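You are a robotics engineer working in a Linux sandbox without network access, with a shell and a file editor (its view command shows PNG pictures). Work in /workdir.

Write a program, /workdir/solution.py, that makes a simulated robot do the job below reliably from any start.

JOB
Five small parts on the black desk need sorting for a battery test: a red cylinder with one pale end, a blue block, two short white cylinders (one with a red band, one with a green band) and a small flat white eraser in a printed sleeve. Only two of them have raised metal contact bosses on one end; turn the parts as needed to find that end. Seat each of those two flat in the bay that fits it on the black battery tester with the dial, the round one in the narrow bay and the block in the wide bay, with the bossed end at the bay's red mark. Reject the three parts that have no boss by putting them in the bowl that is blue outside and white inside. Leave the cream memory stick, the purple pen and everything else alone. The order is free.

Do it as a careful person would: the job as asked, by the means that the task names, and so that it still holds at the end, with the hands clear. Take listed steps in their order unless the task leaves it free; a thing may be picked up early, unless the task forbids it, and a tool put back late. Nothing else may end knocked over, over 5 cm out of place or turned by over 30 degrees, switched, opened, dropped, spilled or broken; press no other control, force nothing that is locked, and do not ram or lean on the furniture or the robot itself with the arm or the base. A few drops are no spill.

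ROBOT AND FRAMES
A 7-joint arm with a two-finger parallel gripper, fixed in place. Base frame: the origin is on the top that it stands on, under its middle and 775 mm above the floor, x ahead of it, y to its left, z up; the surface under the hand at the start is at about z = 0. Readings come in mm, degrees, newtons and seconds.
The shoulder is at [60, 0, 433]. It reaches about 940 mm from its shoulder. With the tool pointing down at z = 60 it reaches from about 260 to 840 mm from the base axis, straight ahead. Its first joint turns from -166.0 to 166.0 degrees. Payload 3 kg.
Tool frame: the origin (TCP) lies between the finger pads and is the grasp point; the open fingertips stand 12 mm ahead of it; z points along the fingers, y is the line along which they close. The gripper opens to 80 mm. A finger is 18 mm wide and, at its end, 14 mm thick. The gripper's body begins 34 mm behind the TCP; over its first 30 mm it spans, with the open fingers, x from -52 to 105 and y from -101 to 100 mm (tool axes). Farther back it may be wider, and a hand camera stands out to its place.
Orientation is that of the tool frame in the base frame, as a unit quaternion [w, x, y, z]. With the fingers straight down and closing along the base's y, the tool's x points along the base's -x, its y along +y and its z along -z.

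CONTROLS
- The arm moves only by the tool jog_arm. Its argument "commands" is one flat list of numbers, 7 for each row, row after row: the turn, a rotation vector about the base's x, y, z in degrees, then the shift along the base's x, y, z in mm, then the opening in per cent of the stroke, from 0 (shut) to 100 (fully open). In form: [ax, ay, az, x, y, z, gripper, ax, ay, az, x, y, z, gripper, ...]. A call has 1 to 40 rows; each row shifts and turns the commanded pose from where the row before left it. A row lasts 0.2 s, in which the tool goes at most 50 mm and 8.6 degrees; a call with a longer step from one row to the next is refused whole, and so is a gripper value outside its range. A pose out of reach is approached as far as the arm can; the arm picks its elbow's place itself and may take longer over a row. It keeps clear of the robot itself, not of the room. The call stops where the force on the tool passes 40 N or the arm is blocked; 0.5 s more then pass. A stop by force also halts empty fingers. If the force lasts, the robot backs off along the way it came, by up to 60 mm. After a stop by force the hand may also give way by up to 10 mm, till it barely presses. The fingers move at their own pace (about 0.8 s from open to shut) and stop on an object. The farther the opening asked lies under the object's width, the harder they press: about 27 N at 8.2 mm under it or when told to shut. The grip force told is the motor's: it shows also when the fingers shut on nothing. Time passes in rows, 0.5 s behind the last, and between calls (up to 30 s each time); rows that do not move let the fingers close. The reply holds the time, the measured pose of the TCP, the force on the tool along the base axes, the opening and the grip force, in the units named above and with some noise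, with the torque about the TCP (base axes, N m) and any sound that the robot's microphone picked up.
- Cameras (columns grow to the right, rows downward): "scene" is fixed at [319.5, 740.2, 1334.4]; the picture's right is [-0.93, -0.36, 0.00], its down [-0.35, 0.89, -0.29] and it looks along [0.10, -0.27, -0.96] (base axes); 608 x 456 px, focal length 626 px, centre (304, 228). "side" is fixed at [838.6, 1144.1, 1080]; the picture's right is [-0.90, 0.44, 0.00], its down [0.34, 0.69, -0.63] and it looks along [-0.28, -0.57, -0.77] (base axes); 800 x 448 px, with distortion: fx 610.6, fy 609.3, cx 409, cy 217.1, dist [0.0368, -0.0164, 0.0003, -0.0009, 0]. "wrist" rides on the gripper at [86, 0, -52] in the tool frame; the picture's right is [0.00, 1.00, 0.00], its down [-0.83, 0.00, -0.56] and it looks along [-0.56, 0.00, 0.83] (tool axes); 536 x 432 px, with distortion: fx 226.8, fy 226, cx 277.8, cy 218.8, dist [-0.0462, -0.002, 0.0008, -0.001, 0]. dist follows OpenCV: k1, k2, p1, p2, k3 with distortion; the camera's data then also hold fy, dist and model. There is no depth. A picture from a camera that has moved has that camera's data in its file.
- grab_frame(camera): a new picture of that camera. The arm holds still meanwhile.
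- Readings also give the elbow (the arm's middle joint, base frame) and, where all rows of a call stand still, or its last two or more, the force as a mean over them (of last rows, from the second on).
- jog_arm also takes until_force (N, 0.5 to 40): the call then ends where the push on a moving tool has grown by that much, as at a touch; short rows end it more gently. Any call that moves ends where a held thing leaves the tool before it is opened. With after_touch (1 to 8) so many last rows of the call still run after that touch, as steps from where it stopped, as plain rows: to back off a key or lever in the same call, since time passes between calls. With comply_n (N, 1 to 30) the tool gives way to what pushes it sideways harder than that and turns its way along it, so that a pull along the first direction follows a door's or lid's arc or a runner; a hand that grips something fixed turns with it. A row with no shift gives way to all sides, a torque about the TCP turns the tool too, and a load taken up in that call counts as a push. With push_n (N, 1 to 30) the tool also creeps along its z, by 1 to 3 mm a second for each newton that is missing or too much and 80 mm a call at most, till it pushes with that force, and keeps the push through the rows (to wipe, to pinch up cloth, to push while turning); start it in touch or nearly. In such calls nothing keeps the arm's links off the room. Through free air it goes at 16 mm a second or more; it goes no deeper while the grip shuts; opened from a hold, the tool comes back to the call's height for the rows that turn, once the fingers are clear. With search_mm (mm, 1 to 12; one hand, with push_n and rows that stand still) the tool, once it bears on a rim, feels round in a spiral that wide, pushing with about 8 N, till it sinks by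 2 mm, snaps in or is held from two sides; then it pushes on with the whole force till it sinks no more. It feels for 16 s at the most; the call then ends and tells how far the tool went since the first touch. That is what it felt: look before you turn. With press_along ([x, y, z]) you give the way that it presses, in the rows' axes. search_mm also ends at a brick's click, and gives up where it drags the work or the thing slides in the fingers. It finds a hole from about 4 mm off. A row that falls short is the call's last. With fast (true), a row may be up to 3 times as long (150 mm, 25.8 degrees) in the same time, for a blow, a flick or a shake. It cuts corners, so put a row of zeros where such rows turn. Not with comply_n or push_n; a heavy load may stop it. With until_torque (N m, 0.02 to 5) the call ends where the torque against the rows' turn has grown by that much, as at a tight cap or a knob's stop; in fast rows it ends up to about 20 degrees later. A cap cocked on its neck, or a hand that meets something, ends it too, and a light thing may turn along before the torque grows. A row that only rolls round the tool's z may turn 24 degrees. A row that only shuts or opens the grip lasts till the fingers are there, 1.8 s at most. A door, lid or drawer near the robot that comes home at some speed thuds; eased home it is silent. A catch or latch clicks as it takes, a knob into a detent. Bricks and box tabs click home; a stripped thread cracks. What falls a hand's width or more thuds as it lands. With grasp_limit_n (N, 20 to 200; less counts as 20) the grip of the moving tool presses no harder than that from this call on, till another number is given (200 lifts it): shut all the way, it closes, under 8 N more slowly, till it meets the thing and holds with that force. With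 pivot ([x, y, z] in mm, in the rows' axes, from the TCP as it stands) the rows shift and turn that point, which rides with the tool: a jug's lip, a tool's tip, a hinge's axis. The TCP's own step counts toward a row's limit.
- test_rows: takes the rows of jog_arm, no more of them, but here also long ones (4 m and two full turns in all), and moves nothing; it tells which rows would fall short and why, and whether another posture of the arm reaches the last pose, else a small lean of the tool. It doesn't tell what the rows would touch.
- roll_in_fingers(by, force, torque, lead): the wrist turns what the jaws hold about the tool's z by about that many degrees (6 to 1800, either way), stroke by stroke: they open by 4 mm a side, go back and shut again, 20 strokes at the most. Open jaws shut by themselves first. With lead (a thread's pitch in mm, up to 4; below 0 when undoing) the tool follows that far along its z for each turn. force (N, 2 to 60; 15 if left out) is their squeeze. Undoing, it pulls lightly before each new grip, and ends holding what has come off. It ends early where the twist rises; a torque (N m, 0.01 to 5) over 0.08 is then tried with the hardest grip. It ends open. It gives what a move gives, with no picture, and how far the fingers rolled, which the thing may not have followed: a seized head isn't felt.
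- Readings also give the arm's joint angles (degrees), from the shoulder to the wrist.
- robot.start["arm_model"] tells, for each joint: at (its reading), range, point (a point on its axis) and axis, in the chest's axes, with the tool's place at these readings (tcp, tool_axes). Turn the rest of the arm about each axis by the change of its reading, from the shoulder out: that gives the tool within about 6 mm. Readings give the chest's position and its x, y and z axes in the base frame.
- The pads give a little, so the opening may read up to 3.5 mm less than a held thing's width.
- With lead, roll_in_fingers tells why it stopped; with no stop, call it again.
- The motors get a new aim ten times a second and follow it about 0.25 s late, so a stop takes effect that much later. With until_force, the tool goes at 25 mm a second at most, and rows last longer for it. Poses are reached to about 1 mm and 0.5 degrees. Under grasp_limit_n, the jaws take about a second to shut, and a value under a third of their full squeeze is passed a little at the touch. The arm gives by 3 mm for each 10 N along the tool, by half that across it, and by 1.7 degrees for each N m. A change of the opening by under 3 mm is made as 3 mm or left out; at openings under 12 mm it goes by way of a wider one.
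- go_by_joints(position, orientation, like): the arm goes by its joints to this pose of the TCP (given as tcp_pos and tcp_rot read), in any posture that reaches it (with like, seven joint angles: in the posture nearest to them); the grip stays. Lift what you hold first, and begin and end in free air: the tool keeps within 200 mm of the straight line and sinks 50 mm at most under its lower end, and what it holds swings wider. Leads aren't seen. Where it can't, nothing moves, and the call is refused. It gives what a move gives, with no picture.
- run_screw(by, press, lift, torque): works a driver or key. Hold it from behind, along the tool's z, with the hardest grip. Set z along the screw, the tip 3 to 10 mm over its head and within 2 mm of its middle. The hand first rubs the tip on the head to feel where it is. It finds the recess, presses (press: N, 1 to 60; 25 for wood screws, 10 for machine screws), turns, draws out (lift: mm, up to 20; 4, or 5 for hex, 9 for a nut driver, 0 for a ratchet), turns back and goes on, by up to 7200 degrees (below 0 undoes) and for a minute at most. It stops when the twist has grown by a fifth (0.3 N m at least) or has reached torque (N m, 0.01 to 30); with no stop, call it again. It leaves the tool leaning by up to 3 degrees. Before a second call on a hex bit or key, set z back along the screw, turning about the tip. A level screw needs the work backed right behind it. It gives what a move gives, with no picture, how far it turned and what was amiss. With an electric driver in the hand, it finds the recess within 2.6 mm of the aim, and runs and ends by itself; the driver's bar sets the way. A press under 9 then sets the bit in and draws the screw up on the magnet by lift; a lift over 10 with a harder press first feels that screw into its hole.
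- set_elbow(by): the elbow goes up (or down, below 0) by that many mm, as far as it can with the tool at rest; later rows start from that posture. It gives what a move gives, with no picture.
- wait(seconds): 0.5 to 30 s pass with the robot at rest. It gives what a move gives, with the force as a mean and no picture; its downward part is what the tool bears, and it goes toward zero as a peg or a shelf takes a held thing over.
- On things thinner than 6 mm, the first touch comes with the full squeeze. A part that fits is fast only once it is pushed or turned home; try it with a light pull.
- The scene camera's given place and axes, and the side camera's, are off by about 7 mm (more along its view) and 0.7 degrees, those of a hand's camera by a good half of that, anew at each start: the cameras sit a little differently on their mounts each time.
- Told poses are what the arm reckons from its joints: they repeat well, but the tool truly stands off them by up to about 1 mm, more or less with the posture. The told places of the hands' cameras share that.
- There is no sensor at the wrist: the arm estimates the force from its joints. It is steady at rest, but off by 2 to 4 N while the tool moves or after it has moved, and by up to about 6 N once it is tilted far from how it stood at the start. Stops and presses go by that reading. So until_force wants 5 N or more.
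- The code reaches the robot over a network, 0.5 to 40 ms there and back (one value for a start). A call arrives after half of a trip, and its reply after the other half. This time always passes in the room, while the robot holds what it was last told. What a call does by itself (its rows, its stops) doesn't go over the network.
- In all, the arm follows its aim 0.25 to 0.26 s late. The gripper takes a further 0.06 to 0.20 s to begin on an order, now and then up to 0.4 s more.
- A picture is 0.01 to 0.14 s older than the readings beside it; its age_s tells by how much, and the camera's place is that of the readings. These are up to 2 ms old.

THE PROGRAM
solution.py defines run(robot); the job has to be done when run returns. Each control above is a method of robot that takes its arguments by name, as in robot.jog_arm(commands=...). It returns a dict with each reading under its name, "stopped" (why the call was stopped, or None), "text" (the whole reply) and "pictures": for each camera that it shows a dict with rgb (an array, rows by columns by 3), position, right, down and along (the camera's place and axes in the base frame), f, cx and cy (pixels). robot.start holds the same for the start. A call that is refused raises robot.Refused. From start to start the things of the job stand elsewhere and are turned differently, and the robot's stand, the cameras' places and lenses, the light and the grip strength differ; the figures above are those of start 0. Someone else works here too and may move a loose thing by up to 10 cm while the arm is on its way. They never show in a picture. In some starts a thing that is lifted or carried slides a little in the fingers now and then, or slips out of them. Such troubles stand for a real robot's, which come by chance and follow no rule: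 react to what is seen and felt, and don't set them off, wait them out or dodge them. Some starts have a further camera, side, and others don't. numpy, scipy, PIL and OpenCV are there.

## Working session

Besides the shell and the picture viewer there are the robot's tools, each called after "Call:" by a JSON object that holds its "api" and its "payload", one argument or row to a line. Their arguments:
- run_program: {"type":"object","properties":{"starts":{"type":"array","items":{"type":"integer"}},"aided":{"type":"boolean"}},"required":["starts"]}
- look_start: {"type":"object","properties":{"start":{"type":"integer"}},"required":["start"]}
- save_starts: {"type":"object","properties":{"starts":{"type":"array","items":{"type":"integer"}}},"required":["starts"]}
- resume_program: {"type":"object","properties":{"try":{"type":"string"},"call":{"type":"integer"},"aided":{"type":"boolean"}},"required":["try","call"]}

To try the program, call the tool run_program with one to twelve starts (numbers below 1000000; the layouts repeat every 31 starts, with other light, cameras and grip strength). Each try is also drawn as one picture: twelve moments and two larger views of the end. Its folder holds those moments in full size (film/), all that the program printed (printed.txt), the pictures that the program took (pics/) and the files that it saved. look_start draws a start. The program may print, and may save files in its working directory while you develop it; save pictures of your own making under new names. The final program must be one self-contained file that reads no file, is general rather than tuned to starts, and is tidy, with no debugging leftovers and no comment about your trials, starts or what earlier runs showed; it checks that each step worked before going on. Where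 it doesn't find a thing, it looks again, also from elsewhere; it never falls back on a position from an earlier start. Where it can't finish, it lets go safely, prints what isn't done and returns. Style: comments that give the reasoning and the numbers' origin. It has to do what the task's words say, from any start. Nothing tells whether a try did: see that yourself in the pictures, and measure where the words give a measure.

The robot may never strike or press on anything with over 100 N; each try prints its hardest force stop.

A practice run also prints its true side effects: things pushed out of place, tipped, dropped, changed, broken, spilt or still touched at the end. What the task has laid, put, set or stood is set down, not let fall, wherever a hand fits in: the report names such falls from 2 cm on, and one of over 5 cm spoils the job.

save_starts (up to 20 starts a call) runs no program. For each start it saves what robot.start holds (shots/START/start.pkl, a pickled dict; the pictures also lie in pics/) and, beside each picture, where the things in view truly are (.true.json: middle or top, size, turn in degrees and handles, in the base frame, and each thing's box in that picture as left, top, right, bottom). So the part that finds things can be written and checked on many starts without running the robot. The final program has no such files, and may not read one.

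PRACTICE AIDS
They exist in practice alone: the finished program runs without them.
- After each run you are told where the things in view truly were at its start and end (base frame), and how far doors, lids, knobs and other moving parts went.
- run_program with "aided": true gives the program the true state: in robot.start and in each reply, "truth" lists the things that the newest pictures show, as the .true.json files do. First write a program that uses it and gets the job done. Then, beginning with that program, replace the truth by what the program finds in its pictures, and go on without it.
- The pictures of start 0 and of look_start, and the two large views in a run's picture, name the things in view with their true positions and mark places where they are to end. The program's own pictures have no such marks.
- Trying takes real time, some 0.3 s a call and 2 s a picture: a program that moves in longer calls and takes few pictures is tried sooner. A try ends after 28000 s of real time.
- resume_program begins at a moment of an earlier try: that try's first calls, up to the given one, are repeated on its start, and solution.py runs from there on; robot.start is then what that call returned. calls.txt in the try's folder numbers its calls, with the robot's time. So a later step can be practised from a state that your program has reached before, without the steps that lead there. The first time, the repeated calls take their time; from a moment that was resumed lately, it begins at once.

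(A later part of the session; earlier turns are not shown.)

Call:
{"api": "run_program", "payload": {
  "starts": [415,446,477,508,431,462,493,524,401,402,403,404]
}}

```text
start 415: the program ran to its end; ended at 331 s after 164 calls; force stops 0; side effects: none; picture: runs/049_start415/film.png
truly, at the start (base frame, mm): aa cell middle [314.0, 353.0, 7.0], turned 25.0 degrees; tester cell bay top [222.0, 231.0, 37.0], turned -135.0 degrees; nine volt battery middle [354.0, 252.0, 9.0], turned 65.0 degrees; tester nine volt bay top [171.0, 180.0, 37.0], turned -135.0 degrees; cartridge fuse middle [382.0, 325.0, 5.0], turned -135.0 degrees; cereal bowl middle [417.0, 446.0, 34.0], turned -135.0 degrees; cartridge fuse middle [230.0, 340.0, 5.0], turned -115.0 degrees; eraser middle [426.0, -6.0, 4.0], turned 4.0 degrees; computer power button middle [390.0, 6.0, 239.0], slid to -0.0 (shut 0.0, open 3.0); sticky note middle [484.0, 118.0, 70.0], turned -135.0 degrees; sticky note middle [428.0, 62.0, 69.0], turned -135.0 degrees; sticky note middle [552.0, 185.0, 62.0], turned -135.0 degrees; pen middle [441.0, 248.0, 5.0], turned -129.0 degrees; white charging cord middle [521.0, 247.0, 2.0]; battery tester button middle [215.0, 113.0, 38.0], slid to -0.0 (shut 0.0, open 3.0); battery tester middle [212.0, 184.0, 23.0], turned -135.0 degrees
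truly, at the end (base frame, mm): aa cell middle [223.0, 231.0, 46.0], turned -133.0 degrees; tester cell bay top [222.0, 231.0, 37.0], turned -135.0 degrees; nine volt battery middle [172.0, 180.0, 48.0], turned -135.0 degrees; tester nine volt bay top [171.0, 180.0, 37.0], turned -135.0 degrees; cartridge fuse middle [406.0, 463.0, 13.0], turned -58.0 degrees; cereal bowl middle [417.0, 446.0, 34.0], turned -135.0 degrees; cartridge fuse middle [428.0, 431.0, 13.0], turned -18.0 degrees; eraser middle [424.0, 459.0, 12.0], turned 49.0 degrees; headphones middle [624.0, 497.0, 44.0], turned 177.0 degrees; pen middle [441.0, 248.0, 5.0], turned -129.0 degrees; middle desk drawer middle [463.0, 409.0, -89.0], slid to 0.0 (shut 0.0, open 312.0); white charging cord middle [521.0, 247.0, 2.0]; sticky note middle [552.0, 185.0, 62.0], turned -135.0 degrees; battery tester middle [212.0, 184.0, 23.0], turned -135.0 degrees; sticky note middle [672.0, 306.0, 62.0], turned -135.0 degrees; sticky note middle [484.0, 118.0, 70.0], turned -135.0 degrees
truly, parts that move: computer power button slides from 0 (shut) to 3 (open) mm: -0 at the start, -0 to -0 on the way, -0 at the end; battery tester button slides from 0 (shut) to 3 (open) mm: -0 at the start, -0 to -0 on the way, -0 at the end; camera record button slides from 0 (shut) to 3 (open) mm: -0 at the start, -0 to -0 on the way, -0 at the end; battery tester needle turns from 0 (shut) to 76 (open) degrees: -0 at the start, -0 to -0 on the way, -0 at the end; right desk drawer slides from 0 (shut) to 312 (open) mm: 0 at the start, 0 to 0 on the way, 0 at the end; middle desk drawer slides from 0 (shut) to 312 (open) mm: 0 at the start, 0 to 0 on the way, 0 at the end; piano a sharp one key slides from 0 (shut) to 9 (open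) mm: -0 at the start, -0 to -0 on the way, -0 at the end; piano a one key slides from 0 (shut) to 9 (open) mm: -0 at the start, -0 to -0 on the way, -0 at the end

start 446: the program ran to its end; ended at 366 s after 172 calls; force stops 0; side effects: none; picture: runs/049_start446/film.png
truly, at the start (base frame, mm): aa cell middle [314.0, 353.0, 7.0], turned 25.0 degrees; tester cell bay top [222.0, 231.0, 37.0], turned -135.0 degrees; nine volt battery middle [354.0, 251.0, 9.0], turned 65.0 degrees; tester nine volt bay top [171.0, 180.0, 37.0], turned -135.0 degrees; cartridge fuse middle [383.0, 325.0, 5.0], turned -135.0 degrees; cereal bowl middle [417.0, 445.0, 34.0], turned -135.0 degrees; cartridge fuse middle [230.0, 340.0, 5.0], turned -115.0 degrees; eraser middle [426.0, -6.0, 4.0], turned 4.0 degrees; piano a sharp one key middle [-16.0, 658.0, 18.0], slid to -0.0 (shut 0.0, open 9.0); piano a one key middle [-6.0, 690.0, 6.0], slid to -0.0 (shut 0.0, open 9.0)
truly, at the end (base frame, mm): aa cell middle [222.0, 228.0, 46.0], turned -135.0 degrees; tester cell bay top [222.0, 231.0, 37.0], turned -135.0 degrees; nine volt battery middle [171.0, 181.0, 48.0], turned -134.0 degrees; tester nine volt bay top [171.0, 180.0, 37.0], turned -135.0 degrees; cartridge fuse middle [424.0, 448.0, 13.0], turned -83.0 degrees; cereal bowl middle [417.0, 445.0, 34.0], turned -135.0 degrees; cartridge fuse middle [429.0, 467.0, 13.0], turned -118.0 degrees; eraser middle [411.0, 438.0, 19.0], turned 83.0 degrees; headphones middle [624.0, 497.0, 44.0], turned 177.0 degrees; pen middle [441.0, 248.0, 5.0], turned -129.0 degrees; middle desk drawer middle [463.0, 408.0, -89.0], slid to 0.0 (shut 0.0, open 312.0); white charging cord middle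 [521.0, 246.0, 2.0]; sticky note middle [672.0, 306.0, 62.0], turned -135.0 degrees; sticky note middle [552.0, 185.0, 62.0], turned -135.0 degrees; battery tester middle [212.0, 184.0, 23.0], turned -135.0 degrees
truly, parts that move: piano a sharp one key slides from 0 (shut) to 9 (open) mm: -0 at the start, -0 to -0 on the way, -0 at the end; piano a one key slides from 0 (shut) to 9 (open) mm: -0 at the start, -0 to -0 on the way, -0 at the end; middle desk drawer slides from 0 (shut) to 312 (open) mm: 0 at the start, 0 to 0 on the way, 0 at the end; battery tester button slides from 0 (shut) to 3 (open) mm: -0 at the start, -0 to -0 on the way, -0 at the end; computer power button slides from 0 (shut) to 3 (open) mm: -0 at the start, -0 to -0 on the way, -0 at the end; battery tester needle turns from 0 (shut) to 76 (open) degrees: -0 at the start, -0 to -0 on the way, -0 at the end; camera record button slides from 0 (shut) to 3 (open) mm: -0 at the start, -0 to -0 on the way, -0 at the end; piano c two key slides from 0 (shut) to 9 (open) mm: -0 at the start, -0 to -0 on the way, -0 at the end

start 477: the program ran to its end; ended at 339 s after 168 calls; force stops 0; side effects: none; picture: runs/049_start477/film.png
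truly, at the start (base frame, mm): aa cell middle [314.0, 353.0, 7.0], turned 25.0 degrees; tester cell bay top [222.0, 231.0, 37.0], turned -135.0 degrees; nine volt battery middle [354.0, 252.0, 9.0], turned 65.0 degrees; tester nine volt bay top [171.0, 180.0, 37.0], turned -135.0 degrees; cartridge fuse middle [382.0, 325.0, 5.0], turned -135.0 degrees; cereal bowl middle [417.0, 446.0, 34.0], turned -135.0 degrees; cartridge fuse middle [230.0, 340.0, 5.0], turned -115.0 degrees; eraser middle [426.0, -6.0, 4.0], turned 4.0 degrees; battery tester middle [212.0, 184.0, 23.0], turned -135.0 degrees; piano a sharp one key middle [-16.0, 658.0, 18.0], slid to -0.0 (shut 0.0, open 9.0); piano c sharp two key middle [-57.0, 651.0, 18.0], slid to -0.0 (shut 0.0, open 9.0); piano d sharp two key middle [-84.0, 646.0, 18.0], slid to -0.0 (shut 0.0, open 9.0); piano f sharp two key middle [-126.0, 639.0, 18.0], slid to -0.0 (shut 0.0, open 9.0); battery tester button middle [215.0, 113.0, 38.0], slid to -0.0 (shut 0.0, open 3.0); piano g sharp two key middle [-152.0, 634.0, 18.0], slid to -0.0 (shut 0.0, open 9.0)
truly, at the end (base frame, mm): aa cell middle [224.0, 229.0, 46.0], turned -134.0 degrees; tester cell bay top [222.0, 231.0, 37.0], turned -135.0 degrees; nine volt battery middle [172.0, 180.0, 48.0], turned -135.0 degrees; tester nine volt bay top [171.0, 180.0, 37.0], turned -135.0 degrees; cartridge fuse middle [416.0, 439.0, 13.0], turned 99.0 degrees; cereal bowl middle [417.0, 446.0, 34.0], turned -135.0 degrees; cartridge fuse middle [409.0, 461.0, 13.0], turned 129.0 degrees; eraser middle [427.0, 455.0, 15.0], turned 24.0 degrees; pen middle [441.0, 248.0, 5.0], turned -129.0 degrees; white charging cord middle [521.0, 247.0, 2.0]; headphones middle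 [624.0, 497.0, 44.0], turned 177.0 degrees; middle desk drawer middle [463.0, 409.0, -89.0], slid to 0.0 (shut 0.0, open 312.0); sticky note middle [552.0, 185.0, 62.0], turned -135.0 degrees; battery tester middle [212.0, 184.0, 23.0], turned -135.0 degrees; sticky note middle [484.0, 118.0, 70.0], turned -135.0 degrees; sticky note middle [672.0, 306.0, 62.0], turned -135.0 degrees
truly, parts that move: piano a sharp one key slides from 0 (shut) to 9 (open) mm: -0 at the start, -0 to -0 on the way, -0 at the end; piano c sharp two key slides from 0 (shut) to 9 (open) mm: -0 at the start, -0 to -0 on the way, -0 at the end; piano d sharp two key slides from 0 (shut) to 9 (open) mm: -0 at the start, -0 to -0 on the way, -0 at the end; piano f sharp two key slides from 0 (shut) to 9 (open) mm: -0 at the start, -0 to -0 on the way, -0 at the end; battery tester button slides from 0 (shut) to 3 (open) mm: -0 at the start, -0 to -0 on the way, -0 at the end; piano g sharp two key slides from 0 (shut) to 9 (open) mm: -0 at the start, -0 to -0 on the way, -0 at the end; computer power button slides from 0 (shut) to 3 (open) mm: -0 at the start, -0 to -0 on the way, -0 at the end; battery tester needle turns from 0 (shut) to 76 (open) degrees: -0 at the start, -0 to -0 on the way, -0 at the end

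start 508: the program ran to its end; ended at 318 s after 162 calls; force stops 0; side effects: none; picture: runs/049_start508/film.png
truly, at the start (base frame, mm): aa cell middle [314.0, 353.0, 7.0], turned 25.0 degrees; tester cell bay top [222.0, 231.0, 37.0], turned -135.0 degrees; nine volt battery middle [354.0, 252.0, 9.0], turned 65.0 degrees; tester nine volt bay top [171.0, 180.0, 37.0], turned -135.0 degrees; cartridge fuse middle [382.0, 325.0, 5.0], turned -135.0 degrees; cereal bowl middle [417.0, 446.0, 34.0], turned -135.0 degrees; cartridge fuse middle [230.0, 340.0, 5.0], turned -115.0 degrees; eraser middle [426.0, -6.0, 4.0], turned 4.0 degrees; computer power button middle [390.0, 6.0, 239.0], slid to -0.0 (shut 0.0, open 3.0); sticky note middle [484.0, 118.0, 70.0], turned -135.0 degrees; sticky note middle [552.0, 185.0, 62.0], turned -135.0 degrees; sticky note middle [428.0, 62.0, 69.0], turned -135.0 degrees; pen middle [441.0, 248.0, 5.0], turned -129.0 degrees; white charging cord middle [521.0, 247.0, 2.0]; sticky note middle [672.0, 306.0, 62.0], turned -135.0 degrees; battery tester button middle [215.0, 113.0, 38.0], slid to -0.0 (shut 0.0, open 3.0)
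truly, at the end (base frame, mm): aa cell middle [223.0, 228.0, 46.0], turned -134.0 degrees; tester cell bay top [222.0, 231.0, 37.0], turned -135.0 degrees; nine volt battery middle [171.0, 180.0, 48.0], turned -134.0 degrees; tester nine volt bay top [171.0, 180.0, 37.0], turned -135.0 degrees; cartridge fuse middle [392.0, 447.0, 13.0], turned -4.0 degrees; cereal bowl middle [417.0, 446.0, 34.0], turned -135.0 degrees; cartridge fuse middle [427.0, 433.0, 13.0], turned 179.0 degrees; eraser middle [412.0, 455.0, 12.0], turned 87.0 degrees; headphones middle [624.0, 497.0, 44.0], turned 177.0 degrees; pen middle [441.0, 248.0, 5.0], turned -129.0 degrees; white charging cord middle [521.0, 247.0, 2.0]; middle desk drawer middle [463.0, 409.0, -89.0], slid to 0.0 (shut 0.0, open 312.0); sticky note middle [552.0, 185.0, 62.0], turned -135.0 degrees; sticky note middle [672.0, 306.0, 62.0], turned -135.0 degrees; sticky note middle [484.0, 118.0, 70.0], turned -135.0 degrees; sticky note middle [745.0, 378.0, 62.0], turned -135.0 degrees
truly, parts that move: computer power button slides from 0 (shut) to 3 (open) mm: -0 at the start, -0 to -0 on the way, -0 at the end; battery tester button slides from 0 (shut) to 3 (open) mm: -0 at the start, -0 to -0 on the way, -0 at the end; camera record button slides from 0 (shut) to 3 (open) mm: -0 at the start, -0 to -0 on the way, -0 at the end; battery tester needle turns from 0 (shut) to 76 (open) degrees: -0 at the start, -0 to -0 on the way, -0 at the end; middle desk drawer slides from 0 (shut) to 312 (open) mm: 0 at the start, 0 to 0 on the way, 0 at the end; piano a sharp one key slides from 0 (shut) to 9 (open) mm: -0 at the start, -0 to -0 on the way, -0 at the end; piano a one key slides from 0 (shut) to 9 (open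) mm: -0 at the start, -0 to -0 on the way, -0 at the end; piano c sharp two key slides from 0 (shut) to 9 (open) mm: -0 at the start, -0 to -0 on the way, -0 at the end

start 431: the program ran to its end; ended at 359 s after 179 calls; force stops 0; side effects: none; picture: runs/049_start431/film.png
truly, at the start (base frame, mm): aa cell middle [314.0, 353.0, 7.0], turned 25.0 degrees; tester cell bay top [222.0, 231.0, 37.0], turned -135.0 degrees; nine volt battery middle [354.0, 252.0, 9.0], turned 65.0 degrees; tester nine volt bay top [171.0, 180.0, 37.0], turned -135.0 degrees; cartridge fuse middle [382.0, 325.0, 5.0], turned -135.0 degrees; cereal bowl middle [417.0, 446.0, 34.0], turned -135.0 degrees; cartridge fuse middle [230.0, 340.0, 5.0], turned -115.0 degrees; eraser middle [425.0, -2.0, 4.0], turned -104.0 degrees; computer power button middle [390.0, 6.0, 239.0], slid to -0.0 (shut 0.0, open 3.0); sticky note middle [428.0, 62.0, 69.0], turned -135.0 degrees; sticky note middle [484.0, 118.0, 70.0], turned -135.0 degrees; battery tester button middle [215.0, 113.0, 38.0], slid to -0.0 (shut 0.0, open 3.0); right speaker middle [284.0, -202.0, 193.0], turned -155.0 degrees; camera record button middle [239.0, -31.0, 45.0], slid to -0.0 (shut 0.0, open 3.0); pocket camera middle [244.0, -18.0, 21.0], turned -129.0 degrees; battery tester middle [212.0, 184.0, 23.0], turned -135.0 degrees
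truly, at the end (base frame, mm): aa cell middle [222.0, 227.0, 46.0], turned -134.0 degrees; tester cell bay top [222.0, 231.0, 37.0], turned -135.0 degrees; nine volt battery middle [172.0, 181.0, 48.0], turned -135.0 degrees; tester nine volt bay top [171.0, 180.0, 37.0], turned -135.0 degrees; cartridge fuse middle [421.0, 450.0, 13.0], turned -58.0 degrees; cereal bowl middle [417.0, 446.0, 34.0], turned -135.0 degrees; cartridge fuse middle [424.0, 424.0, 13.0], turned -80.0 degrees; eraser middle [414.0, 463.0, 12.0], turned -155.0 degrees; headphones middle [624.0, 497.0, 44.0], turned 177.0 degrees; pen middle [441.0, 248.0, 5.0], turned -129.0 degrees; middle desk drawer middle [463.0, 409.0, -89.0], slid to 0.0 (shut 0.0, open 312.0); white charging cord middle [520.0, 248.0, 2.0]
truly, parts that move: computer power button slides from 0 (shut) to 3 (open) mm: -0 at the start, -0 to -0 on the way, -0 at the end; battery tester button slides from 0 (shut) to 3 (open) mm: -0 at the start, -0 to -0 on the way, -0 at the end; camera record button slides from 0 (shut) to 3 (open) mm: -0 at the start, -0 to -0 on the way, -0 at the end; battery tester needle turns from 0 (shut) to 76 (open) degrees: -0 at the start, -0 to -0 on the way, -0 at the end; middle desk drawer slides from 0 (shut) to 312 (open) mm: 0 at the start, 0 to 0 on the way, 0 at the end; right desk drawer slides from 0 (shut) to 312 (open) mm: 0 at the start, 0 to 0 on the way, 0 at the end

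start 462: the program ran to its end; ended at 345 s after 166 calls; force stops 0; side effects: none; picture: runs/049_start462/film.png
truly, at the start (base frame, mm): aa cell middle [314.0, 353.0, 7.0], turned 25.0 degrees; tester cell bay top [222.0, 231.0, 37.0], turned -135.0 degrees; nine volt battery middle [354.0, 251.0, 9.0], turned 65.0 degrees; tester nine volt bay top [171.0, 180.0, 37.0], turned -135.0 degrees; cartridge fuse middle [383.0, 325.0, 5.0], turned -135.0 degrees; cereal bowl middle [417.0, 445.0, 34.0], turned -135.0 degrees; cartridge fuse middle [230.0, 340.0, 5.0], turned -115.0 degrees; eraser middle [425.0, -2.0, 4.0], turned -104.0 degrees; pen middle [441.0, 248.0, 5.0], turned -129.0 degrees; headphones middle [624.0, 497.0, 44.0], turned 177.0 degrees; white charging cord middle [521.0, 246.0, 2.0]; battery tester middle [212.0, 184.0, 23.0], turned -135.0 degrees; sticky note middle [552.0, 185.0, 62.0], turned -135.0 degrees; middle desk drawer middle [463.0, 408.0, -89.0], slid to 0.0 (shut 0.0, open 312.0); sticky note middle [484.0, 117.0, 70.0], turned -135.0 degrees; computer power button middle [390.0, 6.0, 239.0], slid to -0.0 (shut 0.0, open 3.0)
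truly, at the end (base frame, mm): aa cell middle [223.0, 228.0, 46.0], turned -133.0 degrees; tester cell bay top [222.0, 231.0, 37.0], turned -135.0 degrees; nine volt battery middle [173.0, 180.0, 48.0], turned -135.0 degrees; tester nine volt bay top [171.0, 180.0, 37.0], turned -135.0 degrees; cartridge fuse middle [418.0, 438.0, 13.0], turned 119.0 degrees; cereal bowl middle [417.0, 445.0, 34.0], turned -135.0 degrees; cartridge fuse middle [408.0, 449.0, 18.0], turned 159.0 degrees; eraser middle [426.0, 427.0, 12.0], turned -155.0 degrees; pen middle [441.0, 248.0, 5.0], turned -129.0 degrees; battery tester middle [212.0, 184.0, 23.0], turned -135.0 degrees; white charging cord middle [520.0, 247.0, 2.0]; middle desk drawer middle [463.0, 408.0, -89.0], slid to 0.0 (shut 0.0, open 312.0); headphones middle [624.0, 497.0, 44.0], turned 177.0 degrees; sticky note middle [552.0, 185.0, 62.0], turned -135.0 degrees; sticky note middle [484.0, 117.0, 70.0], turned -135.0 degrees; battery tester button middle [215.0, 113.0, 38.0], slid to -0.0 (shut 0.0, open 3.0)
truly, parts that move: middle desk drawer slides from 0 (shut) to 312 (open) mm: 0 at the start, 0 to 0 on the way, 0 at the end; computer power button slides from 0 (shut) to 3 (open) mm: -0 at the start, -0 to -0 on the way, -0 at the end; battery tester button slides from 0 (shut) to 3 (open) mm: -0 at the start, -0 to -0 on the way, -0 at the end; camera record button slides from 0 (shut) to 3 (open) mm: -0 at the start, -0 to -0 on the way, -0 at the end; battery tester needle turns from 0 (shut) to 76 (open) degrees: -0 at the start, -0 to -0 on the way, -0 at the end; piano a sharp one key slides from 0 (shut) to 9 (open) mm: -0 at the start, -0 to -0 on the way, -0 at the end; piano a one key slides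 from 0 (shut) to 9 (open) mm: -0 at the start, -0 to -0 on the way, -0 at the end; right desk drawer slides from 0 (shut) to 312 (open) mm: 0 at the start, 0 to 0 on the way, 0 at the end

start 493: the program ran to its end; ended at 743 s after 274 calls; force stops 0; side effects: none; picture: runs/049_start493/film.png
truly, at the start (base frame, mm): aa cell middle [314.0, 353.0, 7.0], turned 25.0 degrees; tester cell bay top [222.0, 231.0, 37.0], turned -135.0 degrees; nine volt battery middle [354.0, 252.0, 9.0], turned 65.0 degrees; tester nine volt bay top [171.0, 180.0, 37.0], turned -135.0 degrees; cartridge fuse middle [382.0, 325.0, 5.0], turned -135.0 degrees; cereal bowl middle [417.0, 446.0, 34.0], turned -135.0 degrees; cartridge fuse middle [230.0, 340.0, 5.0], turned -115.0 degrees; eraser middle [425.0, -2.0, 4.0], turned -104.0 degrees; battery tester middle [212.0, 184.0, 23.0], turned -135.0 degrees; battery tester button middle [215.0, 113.0, 38.0], slid to -0.0 (shut 0.0, open 3.0); pen middle [441.0, 248.0, 5.0], turned -129.0 degrees; computer power button middle [390.0, 6.0, 239.0], slid to -0.0 (shut 0.0, open 3.0); sticky note middle [484.0, 118.0, 70.0], turned -135.0 degrees; sticky note middle [428.0, 62.0, 69.0], turned -135.0 degrees; white charging cord middle [521.0, 247.0, 2.0]; sticky note middle [552.0, 185.0, 62.0], turned -135.0 degrees
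truly, at the end (base frame, mm): aa cell middle [223.0, 229.0, 46.0], turned -134.0 degrees; tester cell bay top [222.0, 231.0, 37.0], turned -135.0 degrees; nine volt battery middle [172.0, 181.0, 48.0], turned -135.0 degrees; tester nine volt bay top [171.0, 180.0, 37.0], turned -135.0 degrees; cartridge fuse middle [413.0, 451.0, 13.0], turned 111.0 degrees; cereal bowl middle [417.0, 446.0, 34.0], turned -135.0 degrees; cartridge fuse middle [416.0, 440.0, 19.0], turned -168.0 degrees; eraser middle [892.0, 585.0, 4.0], turned -130.0 degrees; headphones middle [624.0, 497.0, 44.0], turned 177.0 degrees; pen middle [441.0, 248.0, 5.0], turned -129.0 degrees; middle desk drawer middle [463.0, 409.0, -89.0], slid to 0.0 (shut 0.0, open 312.0); white charging cord middle [520.0, 247.0, 2.0]; sticky note middle [552.0, 185.0, 62.0], turned -135.0 degrees; sticky note middle [672.0, 306.0, 62.0], turned -135.0 degrees; battery tester middle [212.0, 184.0, 23.0], turned -135.0 degrees; sticky note middle [484.0, 118.0, 70.0], turned -135.0 degrees
truly, parts that move: battery tester button slides from 0 (shut) to 3 (open) mm: -0 at the start, -0 to -0 on the way, -0 at the end; computer power button slides from 0 (shut) to 3 (open) mm: -0 at the start, -0 to -0 on the way, -0 at the end; camera record button slides from 0 (shut) to 3 (open) mm: -0 at the start, -0 to -0 on the way, -0 at the end; battery tester needle turns from 0 (shut) to 76 (open) degrees: -0 at the start, -0 to -0 on the way, -0 at the end; middle desk drawer slides from 0 (shut) to 312 (open) mm: 0 at the start, 0 to 0 on the way, 0 at the end; piano a sharp one key slides from 0 (shut) to 9 (open) mm: -0 at the start, -0 to -0 on the way, -0 at the end; right desk drawer slides from 0 (shut) to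 312 (open) mm: 0 at the start, 0 to 0 on the way, 0 at the end; interface line input button slides from 0 (shut) to 3 (open) mm: -0 at the start, -0 to -0 on the way, -0 at the end
Trouble with the eraser: it slipped out of the fingers.
Trouble with the eraser: it was not found.
Trouble with the eraser: it was not found.
Not done: the eraser is not known to be in the bowl.

start 524: the program ran to its end; ended at 369 s after 173 calls; force stops 0; side effects: none; picture: runs/049_start524/film.png
truly, at the start (base frame, mm): aa cell middle [314.0, 353.0, 7.0], turned 25.0 degrees; tester cell bay top [222.0, 231.0, 37.0], turned -135.0 degrees; nine volt battery middle [354.0, 252.0, 9.0], turned 65.0 degrees; tester nine volt bay top [171.0, 180.0, 37.0], turned -135.0 degrees; cartridge fuse middle [382.0, 325.0, 5.0], turned -135.0 degrees; cereal bowl middle [417.0, 446.0, 34.0], turned -135.0 degrees; cartridge fuse middle [230.0, 340.0, 5.0], turned -115.0 degrees; eraser middle [425.0, -2.0, 4.0], turned -104.0 degrees; piano a sharp one key middle [-16.0, 658.0, 18.0], slid to -0.0 (shut 0.0, open 9.0); piano c sharp two key middle [-57.0, 651.0, 18.0], slid to -0.0 (shut 0.0, open 9.0); piano d sharp two key middle [-84.0, 646.0, 18.0], slid to -0.0 (shut 0.0, open 9.0); piano f sharp two key middle [-126.0, 639.0, 18.0], slid to -0.0 (shut 0.0, open 9.0); piano a one key middle [-6.0, 690.0, 6.0], slid to -0.0 (shut 0.0, open 9.0); piano g sharp two key middle [-152.0, 634.0, 18.0], slid to -0.0 (shut 0.0, open 9.0); battery tester middle [212.0, 184.0, 23.0], turned -135.0 degrees; piano b one key middle [-33.0, 692.0, 6.0], slid to -0.0 (shut 0.0, open 9.0)
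truly, at the end (base frame, mm): aa cell middle [223.0, 228.0, 46.0], turned -134.0 degrees; tester cell bay top [222.0, 231.0, 37.0], turned -135.0 degrees; nine volt battery middle [173.0, 179.0, 48.0], turned -135.0 degrees; tester nine volt bay top [171.0, 180.0, 37.0], turned -135.0 degrees; cartridge fuse middle [394.0, 456.0, 13.0], turned -26.0 degrees; cereal bowl middle [417.0, 446.0, 34.0], turned -135.0 degrees; cartridge fuse middle [436.0, 436.0, 13.0], turned 151.0 degrees; eraser middle [426.0, 455.0, 12.0], turned 75.0 degrees; pen middle [441.0, 248.0, 5.0], turned -129.0 degrees; battery tester middle [212.0, 184.0, 23.0], turned -135.0 degrees
truly, parts that move: piano a sharp one key slides from 0 (shut) to 9 (open) mm: -0 at the start, -0 to -0 on the way, -0 at the end; piano c sharp two key slides from 0 (shut) to 9 (open) mm: -0 at the start, -0 to -0 on the way, -0 at the end; piano d sharp two key slides from 0 (shut) to 9 (open) mm: -0 at the start, -0 to -0 on the way, -0 at the end; piano f sharp two key slides from 0 (shut) to 9 (open) mm: -0 at the start, -0 to -0 on the way, -0 at the end; piano a one key slides from 0 (shut) to 9 (open) mm: -0 at the start, -0 to -0 on the way, -0 at the end; piano g sharp two key slides from 0 (shut) to 9 (open) mm: -0 at the start, -0 to -0 on the way, -0 at the end; piano b one key slides from 0 (shut) to 9 (open) mm: -0 at the start, -0 to -0 on the way, -0 at the end; battery tester button slides from 0 (shut) to 3 (open) mm: -0 at the start, -0 to -0 on the way, -0 at the end
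Trouble with the eraser: it is not where it was.

start 401: the program ran to its end; ended at 304 s after 159 calls; force stops 0; side effects: none; picture: runs/049_start401/film.png
truly, at the start (base frame, mm): aa cell middle [472.0, 27.0, 7.0], turned -20.0 degrees; tester cell bay top [320.0, 6.0, 37.0], turned 180.0 degrees; nine volt battery middle [428.0, -73.0, 9.0], turned 20.0 degrees; tester nine volt bay top [248.0, 6.0, 37.0], turned 180.0 degrees; cartridge fuse middle [500.0, -41.0, 5.0], turned 180.0 degrees; cereal bowl middle [610.0, 20.0, 34.0], turned 180.0 degrees; cartridge fuse middle [404.0, 78.0, 5.0], turned -160.0 degrees; eraser middle [336.0, -217.0, 4.0], turned -65.0 degrees; computer power button middle [280.0, -271.0, 239.0], slid to -0.0 (shut 0.0, open 3.0); sticky note middle [347.0, -259.0, 69.0], turned 180.0 degrees; sticky note middle [425.0, -259.0, 70.0], turned 180.0 degrees; battery tester button middle [232.0, -72.0, 38.0], slid to -0.0 (shut 0.0, open 3.0); camera record button middle [147.0, -190.0, 45.0], slid to -0.0 (shut 0.0, open 3.0); right speaker middle [58.0, -344.0, 193.0], turned 160.0 degrees; battery tester middle [280.0, -20.0, 23.0], turned 180.0 degrees; pocket camera middle [160.0, -186.0, 21.0], turned -174.0 degrees
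truly, at the end (base frame, mm): aa cell middle [321.0, 7.0, 46.0], turned 180.0 degrees; tester cell bay top [320.0, 6.0, 37.0], turned -180.0 degrees; nine volt battery middle [249.0, 7.0, 48.0], turned -180.0 degrees; tester nine volt bay top [248.0, 6.0, 37.0], turned -180.0 degrees; cartridge fuse middle [618.0, 7.0, 13.0], turned -142.0 degrees; cereal bowl middle [610.0, 20.0, 34.0], turned -180.0 degrees; cartridge fuse middle [594.0, 18.0, 13.0], turned 137.0 degrees; eraser middle [622.0, 31.0, 15.0], turned 126.0 degrees; pen middle [487.0, -137.0, 5.0], turned -174.0 degrees; battery tester middle [280.0, -20.0, 23.0], turned -180.0 degrees; middle desk drawer middle [616.0, -38.0, -89.0], slid to 0.0 (shut 0.0, open 312.0); headphones middle [793.0, -90.0, 44.0], turned 132.0 degrees; white charging cord middle [543.0, -194.0, 2.0]; sticky note middle [521.0, -259.0, 62.0], turned 180.0 degrees; battery tester button middle [232.0, -72.0, 38.0], slid to -0.0 (shut 0.0, open 3.0); sticky note middle [425.0, -259.0, 70.0], turned 180.0 degrees
truly, parts that move: computer power button slides from 0 (shut) to 3 (open) mm: -0 at the start, -0 to -0 on the way, -0 at the end; battery tester button slides from 0 (shut) to 3 (open) mm: -0 at the start, -0 to -0 on the way, -0 at the end; camera record button slides from 0 (shut) to 3 (open) mm: -0 at the start, -0 to -0 on the way, -0 at the end; battery tester needle turns from 0 (shut) to 76 (open) degrees: -0 at the start, -0 to -0 on the way, -0 at the end; middle desk drawer slides from 0 (shut) to 312 (open) mm: 0 at the start, 0 to 0 on the way, 0 at the end; piano a sharp one key slides from 0 (shut) to 9 (open) mm: -0 at the start, -0 to -0 on the way, -0 at the end; piano a one key slides from 0 (shut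) to 9 (open) mm: -0 at the start, -0 to -0 on the way, -0 at the end; piano c sharp two key slides from 0 (shut) to 9 (open) mm: -0 at the start, -0 to -0 on the way, -0 at the end

start 402: the program ran to its end; ended at 319 s after 158 calls; force stops 0; side effects: none; picture: runs/049_start402/film.png
truly, at the start (base frame, mm): aa cell middle [314.0, 353.0, 7.0], turned 25.0 degrees; tester cell bay top [222.0, 231.0, 37.0], turned -135.0 degrees; nine volt battery middle [354.0, 252.0, 9.0], turned 65.0 degrees; tester nine volt bay top [171.0, 180.0, 37.0], turned -135.0 degrees; cartridge fuse middle [382.0, 325.0, 5.0], turned -135.0 degrees; cereal bowl middle [417.0, 446.0, 34.0], turned -135.0 degrees; cartridge fuse middle [230.0, 340.0, 5.0], turned -115.0 degrees; eraser middle [590.0, 67.0, 4.0], turned 102.0 degrees; computer power button middle [390.0, 6.0, 239.0], slid to -0.0 (shut 0.0, open 3.0); sticky note middle [484.0, 118.0, 70.0], turned -135.0 degrees; sticky note middle [428.0, 62.0, 69.0], turned -135.0 degrees; pen middle [441.0, 248.0, 5.0], turned -129.0 degrees; sticky note middle [552.0, 185.0, 62.0], turned -135.0 degrees; battery tester middle [212.0, 184.0, 23.0], turned -135.0 degrees; battery tester button middle [215.0, 113.0, 38.0], slid to -0.0 (shut 0.0, open 3.0); white charging cord middle [521.0, 247.0, 2.0]
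truly, at the end (base frame, mm): aa cell middle [223.0, 229.0, 46.0], turned -133.0 degrees; tester cell bay top [222.0, 231.0, 37.0], turned -135.0 degrees; nine volt battery middle [171.0, 180.0, 48.0], turned -135.0 degrees; tester nine volt bay top [171.0, 180.0, 37.0], turned -135.0 degrees; cartridge fuse middle [416.0, 455.0, 13.0], turned -68.0 degrees; cereal bowl middle [417.0, 446.0, 34.0], turned -135.0 degrees; cartridge fuse middle [420.0, 430.0, 13.0], turned -175.0 degrees; eraser middle [410.0, 439.0, 21.0], turned -92.0 degrees; headphones middle [624.0, 497.0, 44.0], turned 177.0 degrees; pen middle [441.0, 248.0, 5.0], turned -129.0 degrees; white charging cord middle [521.0, 247.0, 2.0]; middle desk drawer middle [463.0, 409.0, -89.0], slid to 0.0 (shut 0.0, open 312.0); sticky note middle [672.0, 306.0, 62.0], turned -135.0 degrees; sticky note middle [552.0, 185.0, 62.0], turned -135.0 degrees; sticky note middle [484.0, 118.0, 70.0], turned -135.0 degrees; sticky note middle [745.0, 378.0, 62.0], turned -135.0 degrees
truly, parts that move: computer power button slides from 0 (shut) to 3 (open) mm: -0 at the start, -0 to -0 on the way, -0 at the end; battery tester button slides from 0 (shut) to 3 (open) mm: -0 at the start, -0 to -0 on the way, -0 at the end; camera record button slides from 0 (shut) to 3 (open) mm: -0 at the start, -0 to -0 on the way, -0 at the end; battery tester needle turns from 0 (shut) to 76 (open) degrees: -0 at the start, -0 to -0 on the way, -0 at the end; interface mute button slides from 0 (shut) to 3 (open) mm: -0 at the start, -0 to -0 on the way, -0 at the end; middle desk drawer slides from 0 (shut) to 312 (open) mm: 0 at the start, 0 to 0 on the way, 0 at the end; piano a sharp one key slides from 0 (shut) to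 9 (open) mm: -0 at the start, -0 to -0 on the way, -0 at the end; piano c sharp two key slides from 0 (shut) to 9 (open) mm: -0 at the start, -0 to -0 on the way, -0 at the end

start 403: the program ran to its end; ended at 555 s after 326 calls; force stops 0; side effects: none; picture: runs/049_start403/film.png
truly, at the start (base frame, mm): aa cell middle [526.0, 565.0, 7.0], turned 25.0 degrees; tester cell bay top [434.0, 443.0, 37.0], turned -135.0 degrees; nine volt battery middle [566.0, 464.0, 9.0], turned 65.0 degrees; tester nine volt bay top [383.0, 392.0, 37.0], turned -135.0 degrees; cartridge fuse middle [595.0, 537.0, 5.0], turned -135.0 degrees; cereal bowl middle [629.0, 658.0, 34.0], turned -135.0 degrees; cartridge fuse middle [442.0, 553.0, 5.0], turned -115.0 degrees; eraser middle [562.0, 221.0, 4.0], turned -99.0 degrees; battery tester button middle [427.0, 325.0, 38.0], slid to -0.0 (shut 0.0, open 3.0); battery tester middle [424.0, 396.0, 23.0], turned -135.0 degrees
truly, at the end (base frame, mm): aa cell middle [435.0, 443.0, 46.0], turned -136.0 degrees; tester cell bay top [434.0, 443.0, 37.0], turned -135.0 degrees; nine volt battery middle [384.0, 391.0, 48.0], turned -135.0 degrees; tester nine volt bay top [383.0, 392.0, 37.0], turned -135.0 degrees; cartridge fuse middle [636.0, 680.0, 13.0], turned 74.0 degrees; cereal bowl middle [629.0, 658.0, 34.0], turned -135.0 degrees; cartridge fuse middle [628.0, 643.0, 13.0], turned -32.0 degrees; eraser middle [614.0, 657.0, 12.0], turned -125.0 degrees; battery tester middle [424.0, 396.0, 23.0], turned -135.0 degrees; battery tester button middle [427.0, 325.0, 38.0], slid to -0.0 (shut 0.0, open 3.0); pen middle [653.0, 460.0, 5.0], turned -129.0 degrees; sticky note middle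 [696.0, 330.0, 70.0], turned -135.0 degrees; sticky note middle [641.0, 274.0, 69.0], turned -135.0 degrees; white charging cord middle [733.0, 459.0, 2.0]; sticky note middle [764.0, 397.0, 62.0], turned -135.0 degrees; middle desk drawer middle [675.0, 621.0, -89.0], slid to 0.0 (shut 0.0, open 312.0)
truly, parts that move: battery tester button slides from 0 (shut) to 3 (open) mm: -0 at the start, -0 to -0 on the way, -0 at the end; right desk drawer slides from 0 (shut) to 312 (open) mm: 0 at the start, 0 to 0 on the way, 0 at the end; camera record button slides from 0 (shut) to 3 (open) mm: -0 at the start, -0 to -0 on the way, -0 at the end; battery tester needle turns from 0 (shut) to 76 (open) degrees: -0 at the start, -0 to -0 on the way, -0 at the end; middle desk drawer slides from 0 (shut) to 312 (open) mm: 0 at the start, 0 to 0 on the way, 0 at the end; piano a sharp one key slides from 0 (shut) to 9 (open) mm: -0 at the start, -0 to -0 on the way, -0 at the end; piano a one key slides from 0 (shut) to 9 (open) mm: -0 at the start, -0 to -0 on the way, -0 at the end; piano b one key slides from 0 (shut) to 9 (open) mm: -0 at the start, -0 to -0 on the way, -0 at the end
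Trouble with the blue block: it did not go into its bay.
Trouble with the blue block: it did not go into its bay.
Trouble with the blue block: it did not go into its bay.

start 404: the program ran to its end; ended at 273 s after 141 calls; force stops 0; side effects: none; picture: runs/049_start404/film.png
truly, at the start (base frame, mm): aa cell middle [353.0, -314.0, 7.0], turned -65.0 degrees; tester cell bay top [231.0, -222.0, 37.0], turned 135.0 degrees; nine volt battery middle [251.0, -354.0, 9.0], turned -25.0 degrees; tester nine volt bay top [180.0, -171.0, 37.0], turned 135.0 degrees; cartridge fuse middle [325.0, -383.0, 5.0], turned 135.0 degrees; cereal bowl middle [445.0, -417.0, 34.0], turned 135.0 degrees; cartridge fuse middle [340.0, -230.0, 5.0], turned 155.0 degrees; eraser middle [86.0, -347.0, 4.0], turned 173.0 degrees
truly, at the end (base frame, mm): aa cell middle [230.0, -223.0, 46.0], turned 135.0 degrees; tester cell bay top [231.0, -222.0, 37.0], turned 135.0 degrees; nine volt battery middle [182.0, -171.0, 48.0], turned 135.0 degrees; tester nine volt bay top [180.0, -171.0, 37.0], turned 135.0 degrees; cartridge fuse middle [434.0, -424.0, 13.0], turned 13.0 degrees; cereal bowl middle [445.0, -417.0, 34.0], turned 135.0 degrees; cartridge fuse middle [443.0, -413.0, 19.0], turned 119.0 degrees; eraser middle [439.0, -400.0, 20.0], turned -69.0 degrees; headphones middle [497.0, -624.0, 44.0], turned 87.0 degrees; pen middle [248.0, -441.0, 5.0], turned 141.0 degrees; middle desk drawer middle [408.0, -463.0, -89.0], slid to 0.0 (shut 0.0, open 312.0); white charging cord middle [246.0, -521.0, 2.0]; sticky note middle [185.0, -552.0, 62.0], turned 135.0 degrees; sticky note middle [306.0, -672.0, 62.0], turned 135.0 degrees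; battery tester middle [184.0, -212.0, 23.0], turned 135.0 degrees; sticky note middle [117.0, -484.0, 70.0], turned 135.0 degrees
truly, parts that move: computer power button slides from 0 (shut) to 3 (open) mm: -0 at the start, -0 to -0 on the way, -0 at the end; battery tester button slides from 0 (shut) to 3 (open) mm: -0 at the start, -0 to -0 on the way, -0 at the end; camera record button slides from 0 (shut) to 3 (open) mm: -0 at the start, -0 to -0 on the way, -0 at the end; right desk drawer slides from 0 (shut) to 312 (open) mm: 0 at the start, 0 to 0 on the way, 0 at the end; battery tester needle turns from 0 (shut) to 76 (open) degrees: -0 at the start, -0 to -0 on the way, -0 at the end; middle desk drawer slides from 0 (shut) to 312 (open) mm: 0 at the start, 0 to 0 on the way, 0 at the end; piano a sharp one key slides from 0 (shut) to 9 (open) mm: -0 at the start, -0 to -0 on the way, -0 at the end
```

```bash
cd /workdir/runs/049_start403; head -3 calls.txt; wc -l calls.txt; awk '{printf "%s:%s:%s ", $1,$2,substr($4,1,4)}' calls.txt | cut -c1-5200; echo; ls pics | wc -l; ls pics | tr '\n' ' ' | cut -c1-1500; cat ../../dev/up.py ../../dev/mont.py
```

```text
1 3.9 s jog_arm
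2 6.7 s go_by_joints
3 6.7 s grab_frame
326 calls.txt
1:3.9:jog_ 2:6.7:go_b 3:6.7:grab 4:6.8:grab 5:6.9:grab 6:10.4:go_b 7:10.4:grab 8:14.0:go_b 9:14.0:grab 10:17.1:go_b 11:17.1:grab 12:20.3:go_b 13:20.4:grab 14:23.4:go_b 15:23.4:grab 16:25.4:go_b 17:25.4:grab 18:44.1:go_b 19:44.1:grab 20:53.6:go_b 21:54.5:jog_ 22:54.6:grab 23:54.7:test 24:55.9:jog_ 25:57.6:jog_ 26:60.7:jog_ 27:62.2:jog_ 28:70.7:go_b 29:71.7:go_b 30:72.5:go_b 31:73.6:go_b 32:73.6:grab 33:73.8:test 34:76.9:jog_ 35:77.8:jog_ 36:79.3:jog_ 37:80.8:jog_ 38:80.8:grab 39:84.5:go_b 40:87.0:go_b 41:87.0:grab 42:96.1:jog_ 43:97.6:go_b 44:97.6:grab 45:97.7:test 46:98.8:jog_ 47:100.5:jog_ 48:102.1:jog_ 49:103.6:jog_ 50:111.0:go_b 51:112.2:go_b 52:113.9:go_b 53:114.0:grab 54:114.1:test 55:117.3:jog_ 56:118.3:jog_ 57:119.8:jog_ 58:121.3:jog_ 59:121.3:grab 60:124.8:go_b 61:126.4:go_b 62:126.4:grab 63:142.4:go_b 64:143.5:go_b 65:144.5:go_b 66:145.3:go_b 67:146.5:jog_ 68:146.5:grab 69:146.6:test 70:147.9:jog_ 71:149.6:jog_ 72:153.4:jog_ 73:155.0:jog_ 74:164.5:go_b 75:166.0:go_b 76:167.4:go_b 77:168.2:go_b 78:170.1:go_b 79:170.2:grab 80:170.3:test 81:173.7:jog_ 82:174.7:jog_ 83:177.0:jog_ 84:178.5:jog_ 85:178.6:grab 86:180.4:go_b 87:180.5:grab 88:195.3:go_b 89:197.5:go_b 90:198.4:jog_ 91:198.4:grab 92:198.5:test 93:199.7:jog_ 94:201.5:jog_ 95:203.7:jog_ 96:205.2:jog_ 97:213.9:go_b 98:215.6:go_b 99:216.6:go_b 100:216.6:grab 101:216.8:test 102:218.2:jog_ 103:219.7:jog_ 104:221.1:jog_ 105:222.0:jog_ 106:223.1:jog_ 107:224.9:go_b 108:225.0:grab 109:227.6:go_b 110:227.6:grab 111:229.2:go_b 112:229.2:grab 113:243.1:go_b 114:245.5:go_b 115:246.6:jog_ 116:246.6:grab 117:246.8:test 118:247.9:jog_ 119:249.6:jog_ 120:251.2:jog_ 121:252.7:jog_ 122:259.6:go_b 123:261.1:go_b 124:262.6:go_b 125:262.7:grab 126:262.9:test 127:264.2:jog_ 128:265.6:jog_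 129:267.0:jog_ 130:267.7:jog_ 131:268.8:jog_ 132:270.5:go_b 133:270.6:grab 134:270.9:test 135:272.2:jog_ 136:273.7:jog_ 137:274.9:jog_ 138:275.6:jog_ 139:276.7:jog_ 140:278.5:go_b 141:278.6:grab 142:278.9:test 143:280.2:jog_ 144:281.7:jog_ 145:283.0:jog_ 146:283.8:jog_ 147:284.9:jog_ 148:286.8:go_b 149:286.8:grab 150:287.2:test 151:288.5:jog_ 152:289.8:jog_ 153:291.0:jog_ 154:291.8:jog_ 155:292.9:jog_ 156:294.8:go_b 157:294.9:grab 158:295.2:test 159:296.5:jog_ 160:298.1:jog_ 161:299.4:jog_ 162:300.1:jog_ 163:301.2:jog_ 164:306.8:go_b 165:308.3:go_b 166:310.0:go_b 167:311.1:jog_ 168:312.6:jog_ 169:313.6:jog_ 170:314.7:jog_ 171:315.8:jog_ 172:317.3:go_b 173:317.3:grab 174:332.0:jog_ 175:333.8:go_b 176:333.8:grab 177:333.9:test 178:335.0:jog_ 179:336.8:jog_ 180:339.2:jog_ 181:340.7:jog_ 182:347.5:go_b 183:349.1:go_b 184:350.4:go_b 185:350.4:grab 186:350.8:test 187:352.1:jog_ 188:353.6:jog_ 189:355.0:jog_ 190:355.7:jog_ 191:356.8:jog_ 192:358.6:go_b 193:358.6:grab 194:358.9:test 195:360.2:jog_ 196:361.8:jog_ 197:363.0:jog_ 198:363.7:jog_ 199:364.8:jog_ 200:366.7:go_b 201:366.8:grab 202:367.0:test 203:368.3:jog_ 204:369.9:jog_ 205:371.1:jog_ 206:371.8:jog_ 207:372.9:jog_ 208:374.6:go_b 209:374.6:grab 210:374.9:test 211:376.2:jog_ 212:377.9:jog_ 213:379.1:jog_ 214:379.8:jog_ 215:380.9:jog_ 216:382.7:go_b 217:382.8:grab 218:383.0:test 219:384.4:jog_ 220:385.7:jog_ 221:386.9:jog_ 222:387.6:jog_ 223:388.7:jog_ 224:394.0:go_b 225:395.5:go_b 226:397.4:go_b 227:398.5:jog_ 228:400.3:jog_ 229:401.0:jog_ 230:401.9:jog_ 231:403.0:jog_ 232:404.1:jog_ 233:405.9:go_b 234:405.9:grab 235:420.7:jog_ 236:421.7:go_b 237:421.7:grab 238:421.9:test 239:423.0:jog_ 240:424.7:jog_ 241:426.5:jog_ 242:428.0:jog_ 243:434.7:go_b 244:436.1:go_b 245:437.6:go_b 246:437.6:grab 247:438.0:test 248:439.6:jog_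 249:440.8:jog_ 250:441.9:jog_ 251:442.7:jog_ 252:443.8:jog_ 253:445.5:go_b 254:445.6:grab 255:445.9:test 256:447.6:jog_ 257:448.9:jog_ 258:450.1:jog_ 259:450.8:jog_ 260:451.9:jog_ 261:453.9:go_b 262:453.9:grab 263:454.2:test 264:455.6:jog_ 265:456.6:jog_ 266:457.9:jog_ 267:458.6:jog_ 268:459.7:jog_ 269:461.8:go_b 270:461.8:grab 271:462.1:test 272:463.4:jog_ 273:464.4:jog_ 274:465.7:jog_ 275:466.4:jog_ 276:467.5:jog_ 277:469.8:go_b 278:469.8:grab 279:470.1:test 280:471.4:jog_ 281:472.4:jog_ 282:473.6:jog_ 283:474.3:jog_ 284:475.4:jog_ 285:480.2:go_b 286:481.4:go_b 287:483.3:go_b 288:484.4:jog_ 289:485.9:jog_ 290:486.9:jog_ 291:488.0:jog_ 292:489.1:jog_ 293:491.4:go_b 294:491.5:grab 295:494.7:go_b 296:494.8:grab 297:497.4:go_b 298:497.4:grab 299:516.0:go_b 300:516.7:jog_ 301:516.7:grab 302:516.8:test 303:518.0:jog_ 304:519.7:jog_ 305:521.4:jog_ 306:522.9:jog_ 307:529.1:go_b 308:530.6:go_b 309:532.4:go_b 310:532.4:grab 311:532.7:test 312:534.0:jog_ 313:535.6:jog_ 314:536.5:jog_ 315:537.4:jog_ 316:538.5:jog_ 317:540.5:go_b 318:540.5:grab 319:543.3:go_b 320:543.3:grab 321:546.4:go_b 322:546.5:grab 323:549.5:go_b 324:549.5:grab 325:555.1:go_b 326:555.1:grab 

120
000_scene.json 000_scene.png 000_side.json 000_side.png 000_wrist.json 000_wrist.png 004_wrist.json 004_wrist.png 005_scene.json 005_scene.png 006_side.json 006_side.png 008_wrist.json 008_wrist.png 011_wrist.json 011_wrist.png 013_wrist.json 013_wrist.png 016_wrist.json 016_wrist.png 018_wrist.json 018_wrist.png 021_wrist.json 021_wrist.png 024_wrist.json 024_wrist.png 028_wrist.json 028_wrist.png 040_wrist.json 040_wrist.png 047_wrist.json 047_wrist.png 051_wrist.json 051_wrist.png 055_wrist.json 055_wrist.png 066_wrist.json 066_wrist.png 073_wrist.json 073_wrist.png 077_wrist.json 077_wrist.png 084_wrist.json 084_wrist.png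 097_wrist.json 097_wrist.png 104_wrist.json 104_wrist.png 106_wrist.json 106_wrist.png 111_wrist.json 111_wrist.png 121_wrist.json 121_wrist.png 129_wrist.json 129_wrist.png 132_wrist.json 132_wrist.png 134_wrist.json 134_wrist.png 139_wrist.json 139_wrist.png 149_wrist.json 149_wrist.png 157_wrist.json 157_wrist.png 166_wrist.json 166_wrist.png 174_wrist.json 174_wrist.png 183_wrist.json 183_wrist.png 200_wrist.json 200_wrist.png 204_wrist.json 204_wrist.png 214_wrist.json 214_wrist.png 222_wrist.json 222_wrist.png 230_wrist.json 230_wrist.png 239_wrist.json 239_wrist.png 247_wrist.json 247_wrist.png 265_wrist.json 265_wrist.png 269_wrist.json 269_wrist.png 278_wrist.json 278_wrist.png 287_wrist.json 287_wrist.png 295_wrist.json 295_wrist.png 303_wrist.json 303_wrist.png 312_wrist.json 312_wrist.png 328_wrist.json 328_wrist.png 331_wrist.json 331_wrist.
from pw import *
import json,glob
MOUNT=shift(86,0,-52); MOUNT[:3,:3]=Rotation.from_matrix(np.array([[0,1,0],[-.83,0,-.56],[-.56,0,.83]]).T).as_matrix()
def upic(f,width=40):
    """picture of an unaided run (robot mask only approximate)"""
    d=json.load(open(f[:-4]+'.json')); d['rgb']=cv2.imread(f)[...,::-1]
    P=told_pose(d); tool=P@inv(MOUNT) if 'wrist' in f else shift(300,0,900)
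    q,ok=solve_postures(tool,np.random.default_rng(0).uniform(JOINT_LOW,JOINT_HIGH,(60,7))); 
    i=np.flatnonzero(ok); q=q[i[np.argmax(link_frames(q[i])[:,2,2,3])]] if len(i) else np.zeros(7)
    p=Picture(d,types.SimpleNamespace(q=q,pose=tool,width=width),None); return p
TON=[]
_ht=has_tone
import pw
def ht(tone,c,g):
    r=_ht(tone,c,g); TON.append((tone,c.copy(),g.copy(),r)); return r
pw.has_tone=ht
import sys,cv2,numpy as np
def mont(files,out,cols=3,scale=1.0,labels=None):
    ims=[cv2.imread(f) if isinstance(f,str) else f for f in files]
    ims=[cv2.resize(i,None,fx=scale,fy=scale,interpolation=cv2.INTER_CUBIC if scale>1 else cv2.INTER_AREA) for i in ims]
    h=max(i.shape[0] for i in ims); w=max(i.shape[1] for i in ims)
    rows=(len(ims)+cols-1)//cols
    M=np.zeros((rows*h,cols*w,3),np.uint8)
    for k,i in enumerate(ims):
        r,c=divmod(k,cols); M[r*h:r*h+i.shape[0],c*w:c*w+i.shape[1]]=i
        l=labels[k] if labels else (files[k][-28:] if isinstance(files[k],str) else str(k))
        cv2.putText(M,str(l),(c*w+3,r*h+12),0,0.4,(0,255,255),1)
    cv2.imwrite(out,M)
if __name__=='__main__':
    mont(sys.argv[4:],sys.argv[1],int(sys.argv[2]),float(sys.argv[3]))
```

```bash
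cd /workdir/runs/049_start403; P=pics; python3 ../../dev/mont.py ../../dev/o.png 3 0.85 $P/139_wrist.png $P/149_wrist.png $P/157_wrist.png $P/166_wrist.png $P/200_wrist.png $P/214_wrist.png $P/222_wrist.png $P/278_wrist.png $P/328_wrist.png; cat ../../dev/probe.py
```

```text
import numpy as np
from scipy.spatial.transform import Rotation as R
def run(robot):
    s=robot.start
    r=robot.grab_frame(camera='wrist')
    M=R.from_quat(np.roll(s['tcp_rot'],-1)).as_matrix()
    print(s['tcp_pos'],M[:,2].round(2),M[:,1].round(2),s['width'],s['grip_force'])
    for t in r['truth']:
        if t['name']=='eraser': print(t,((np.array(t['centre'])-s['tcp_pos'])@M).round(1))
```

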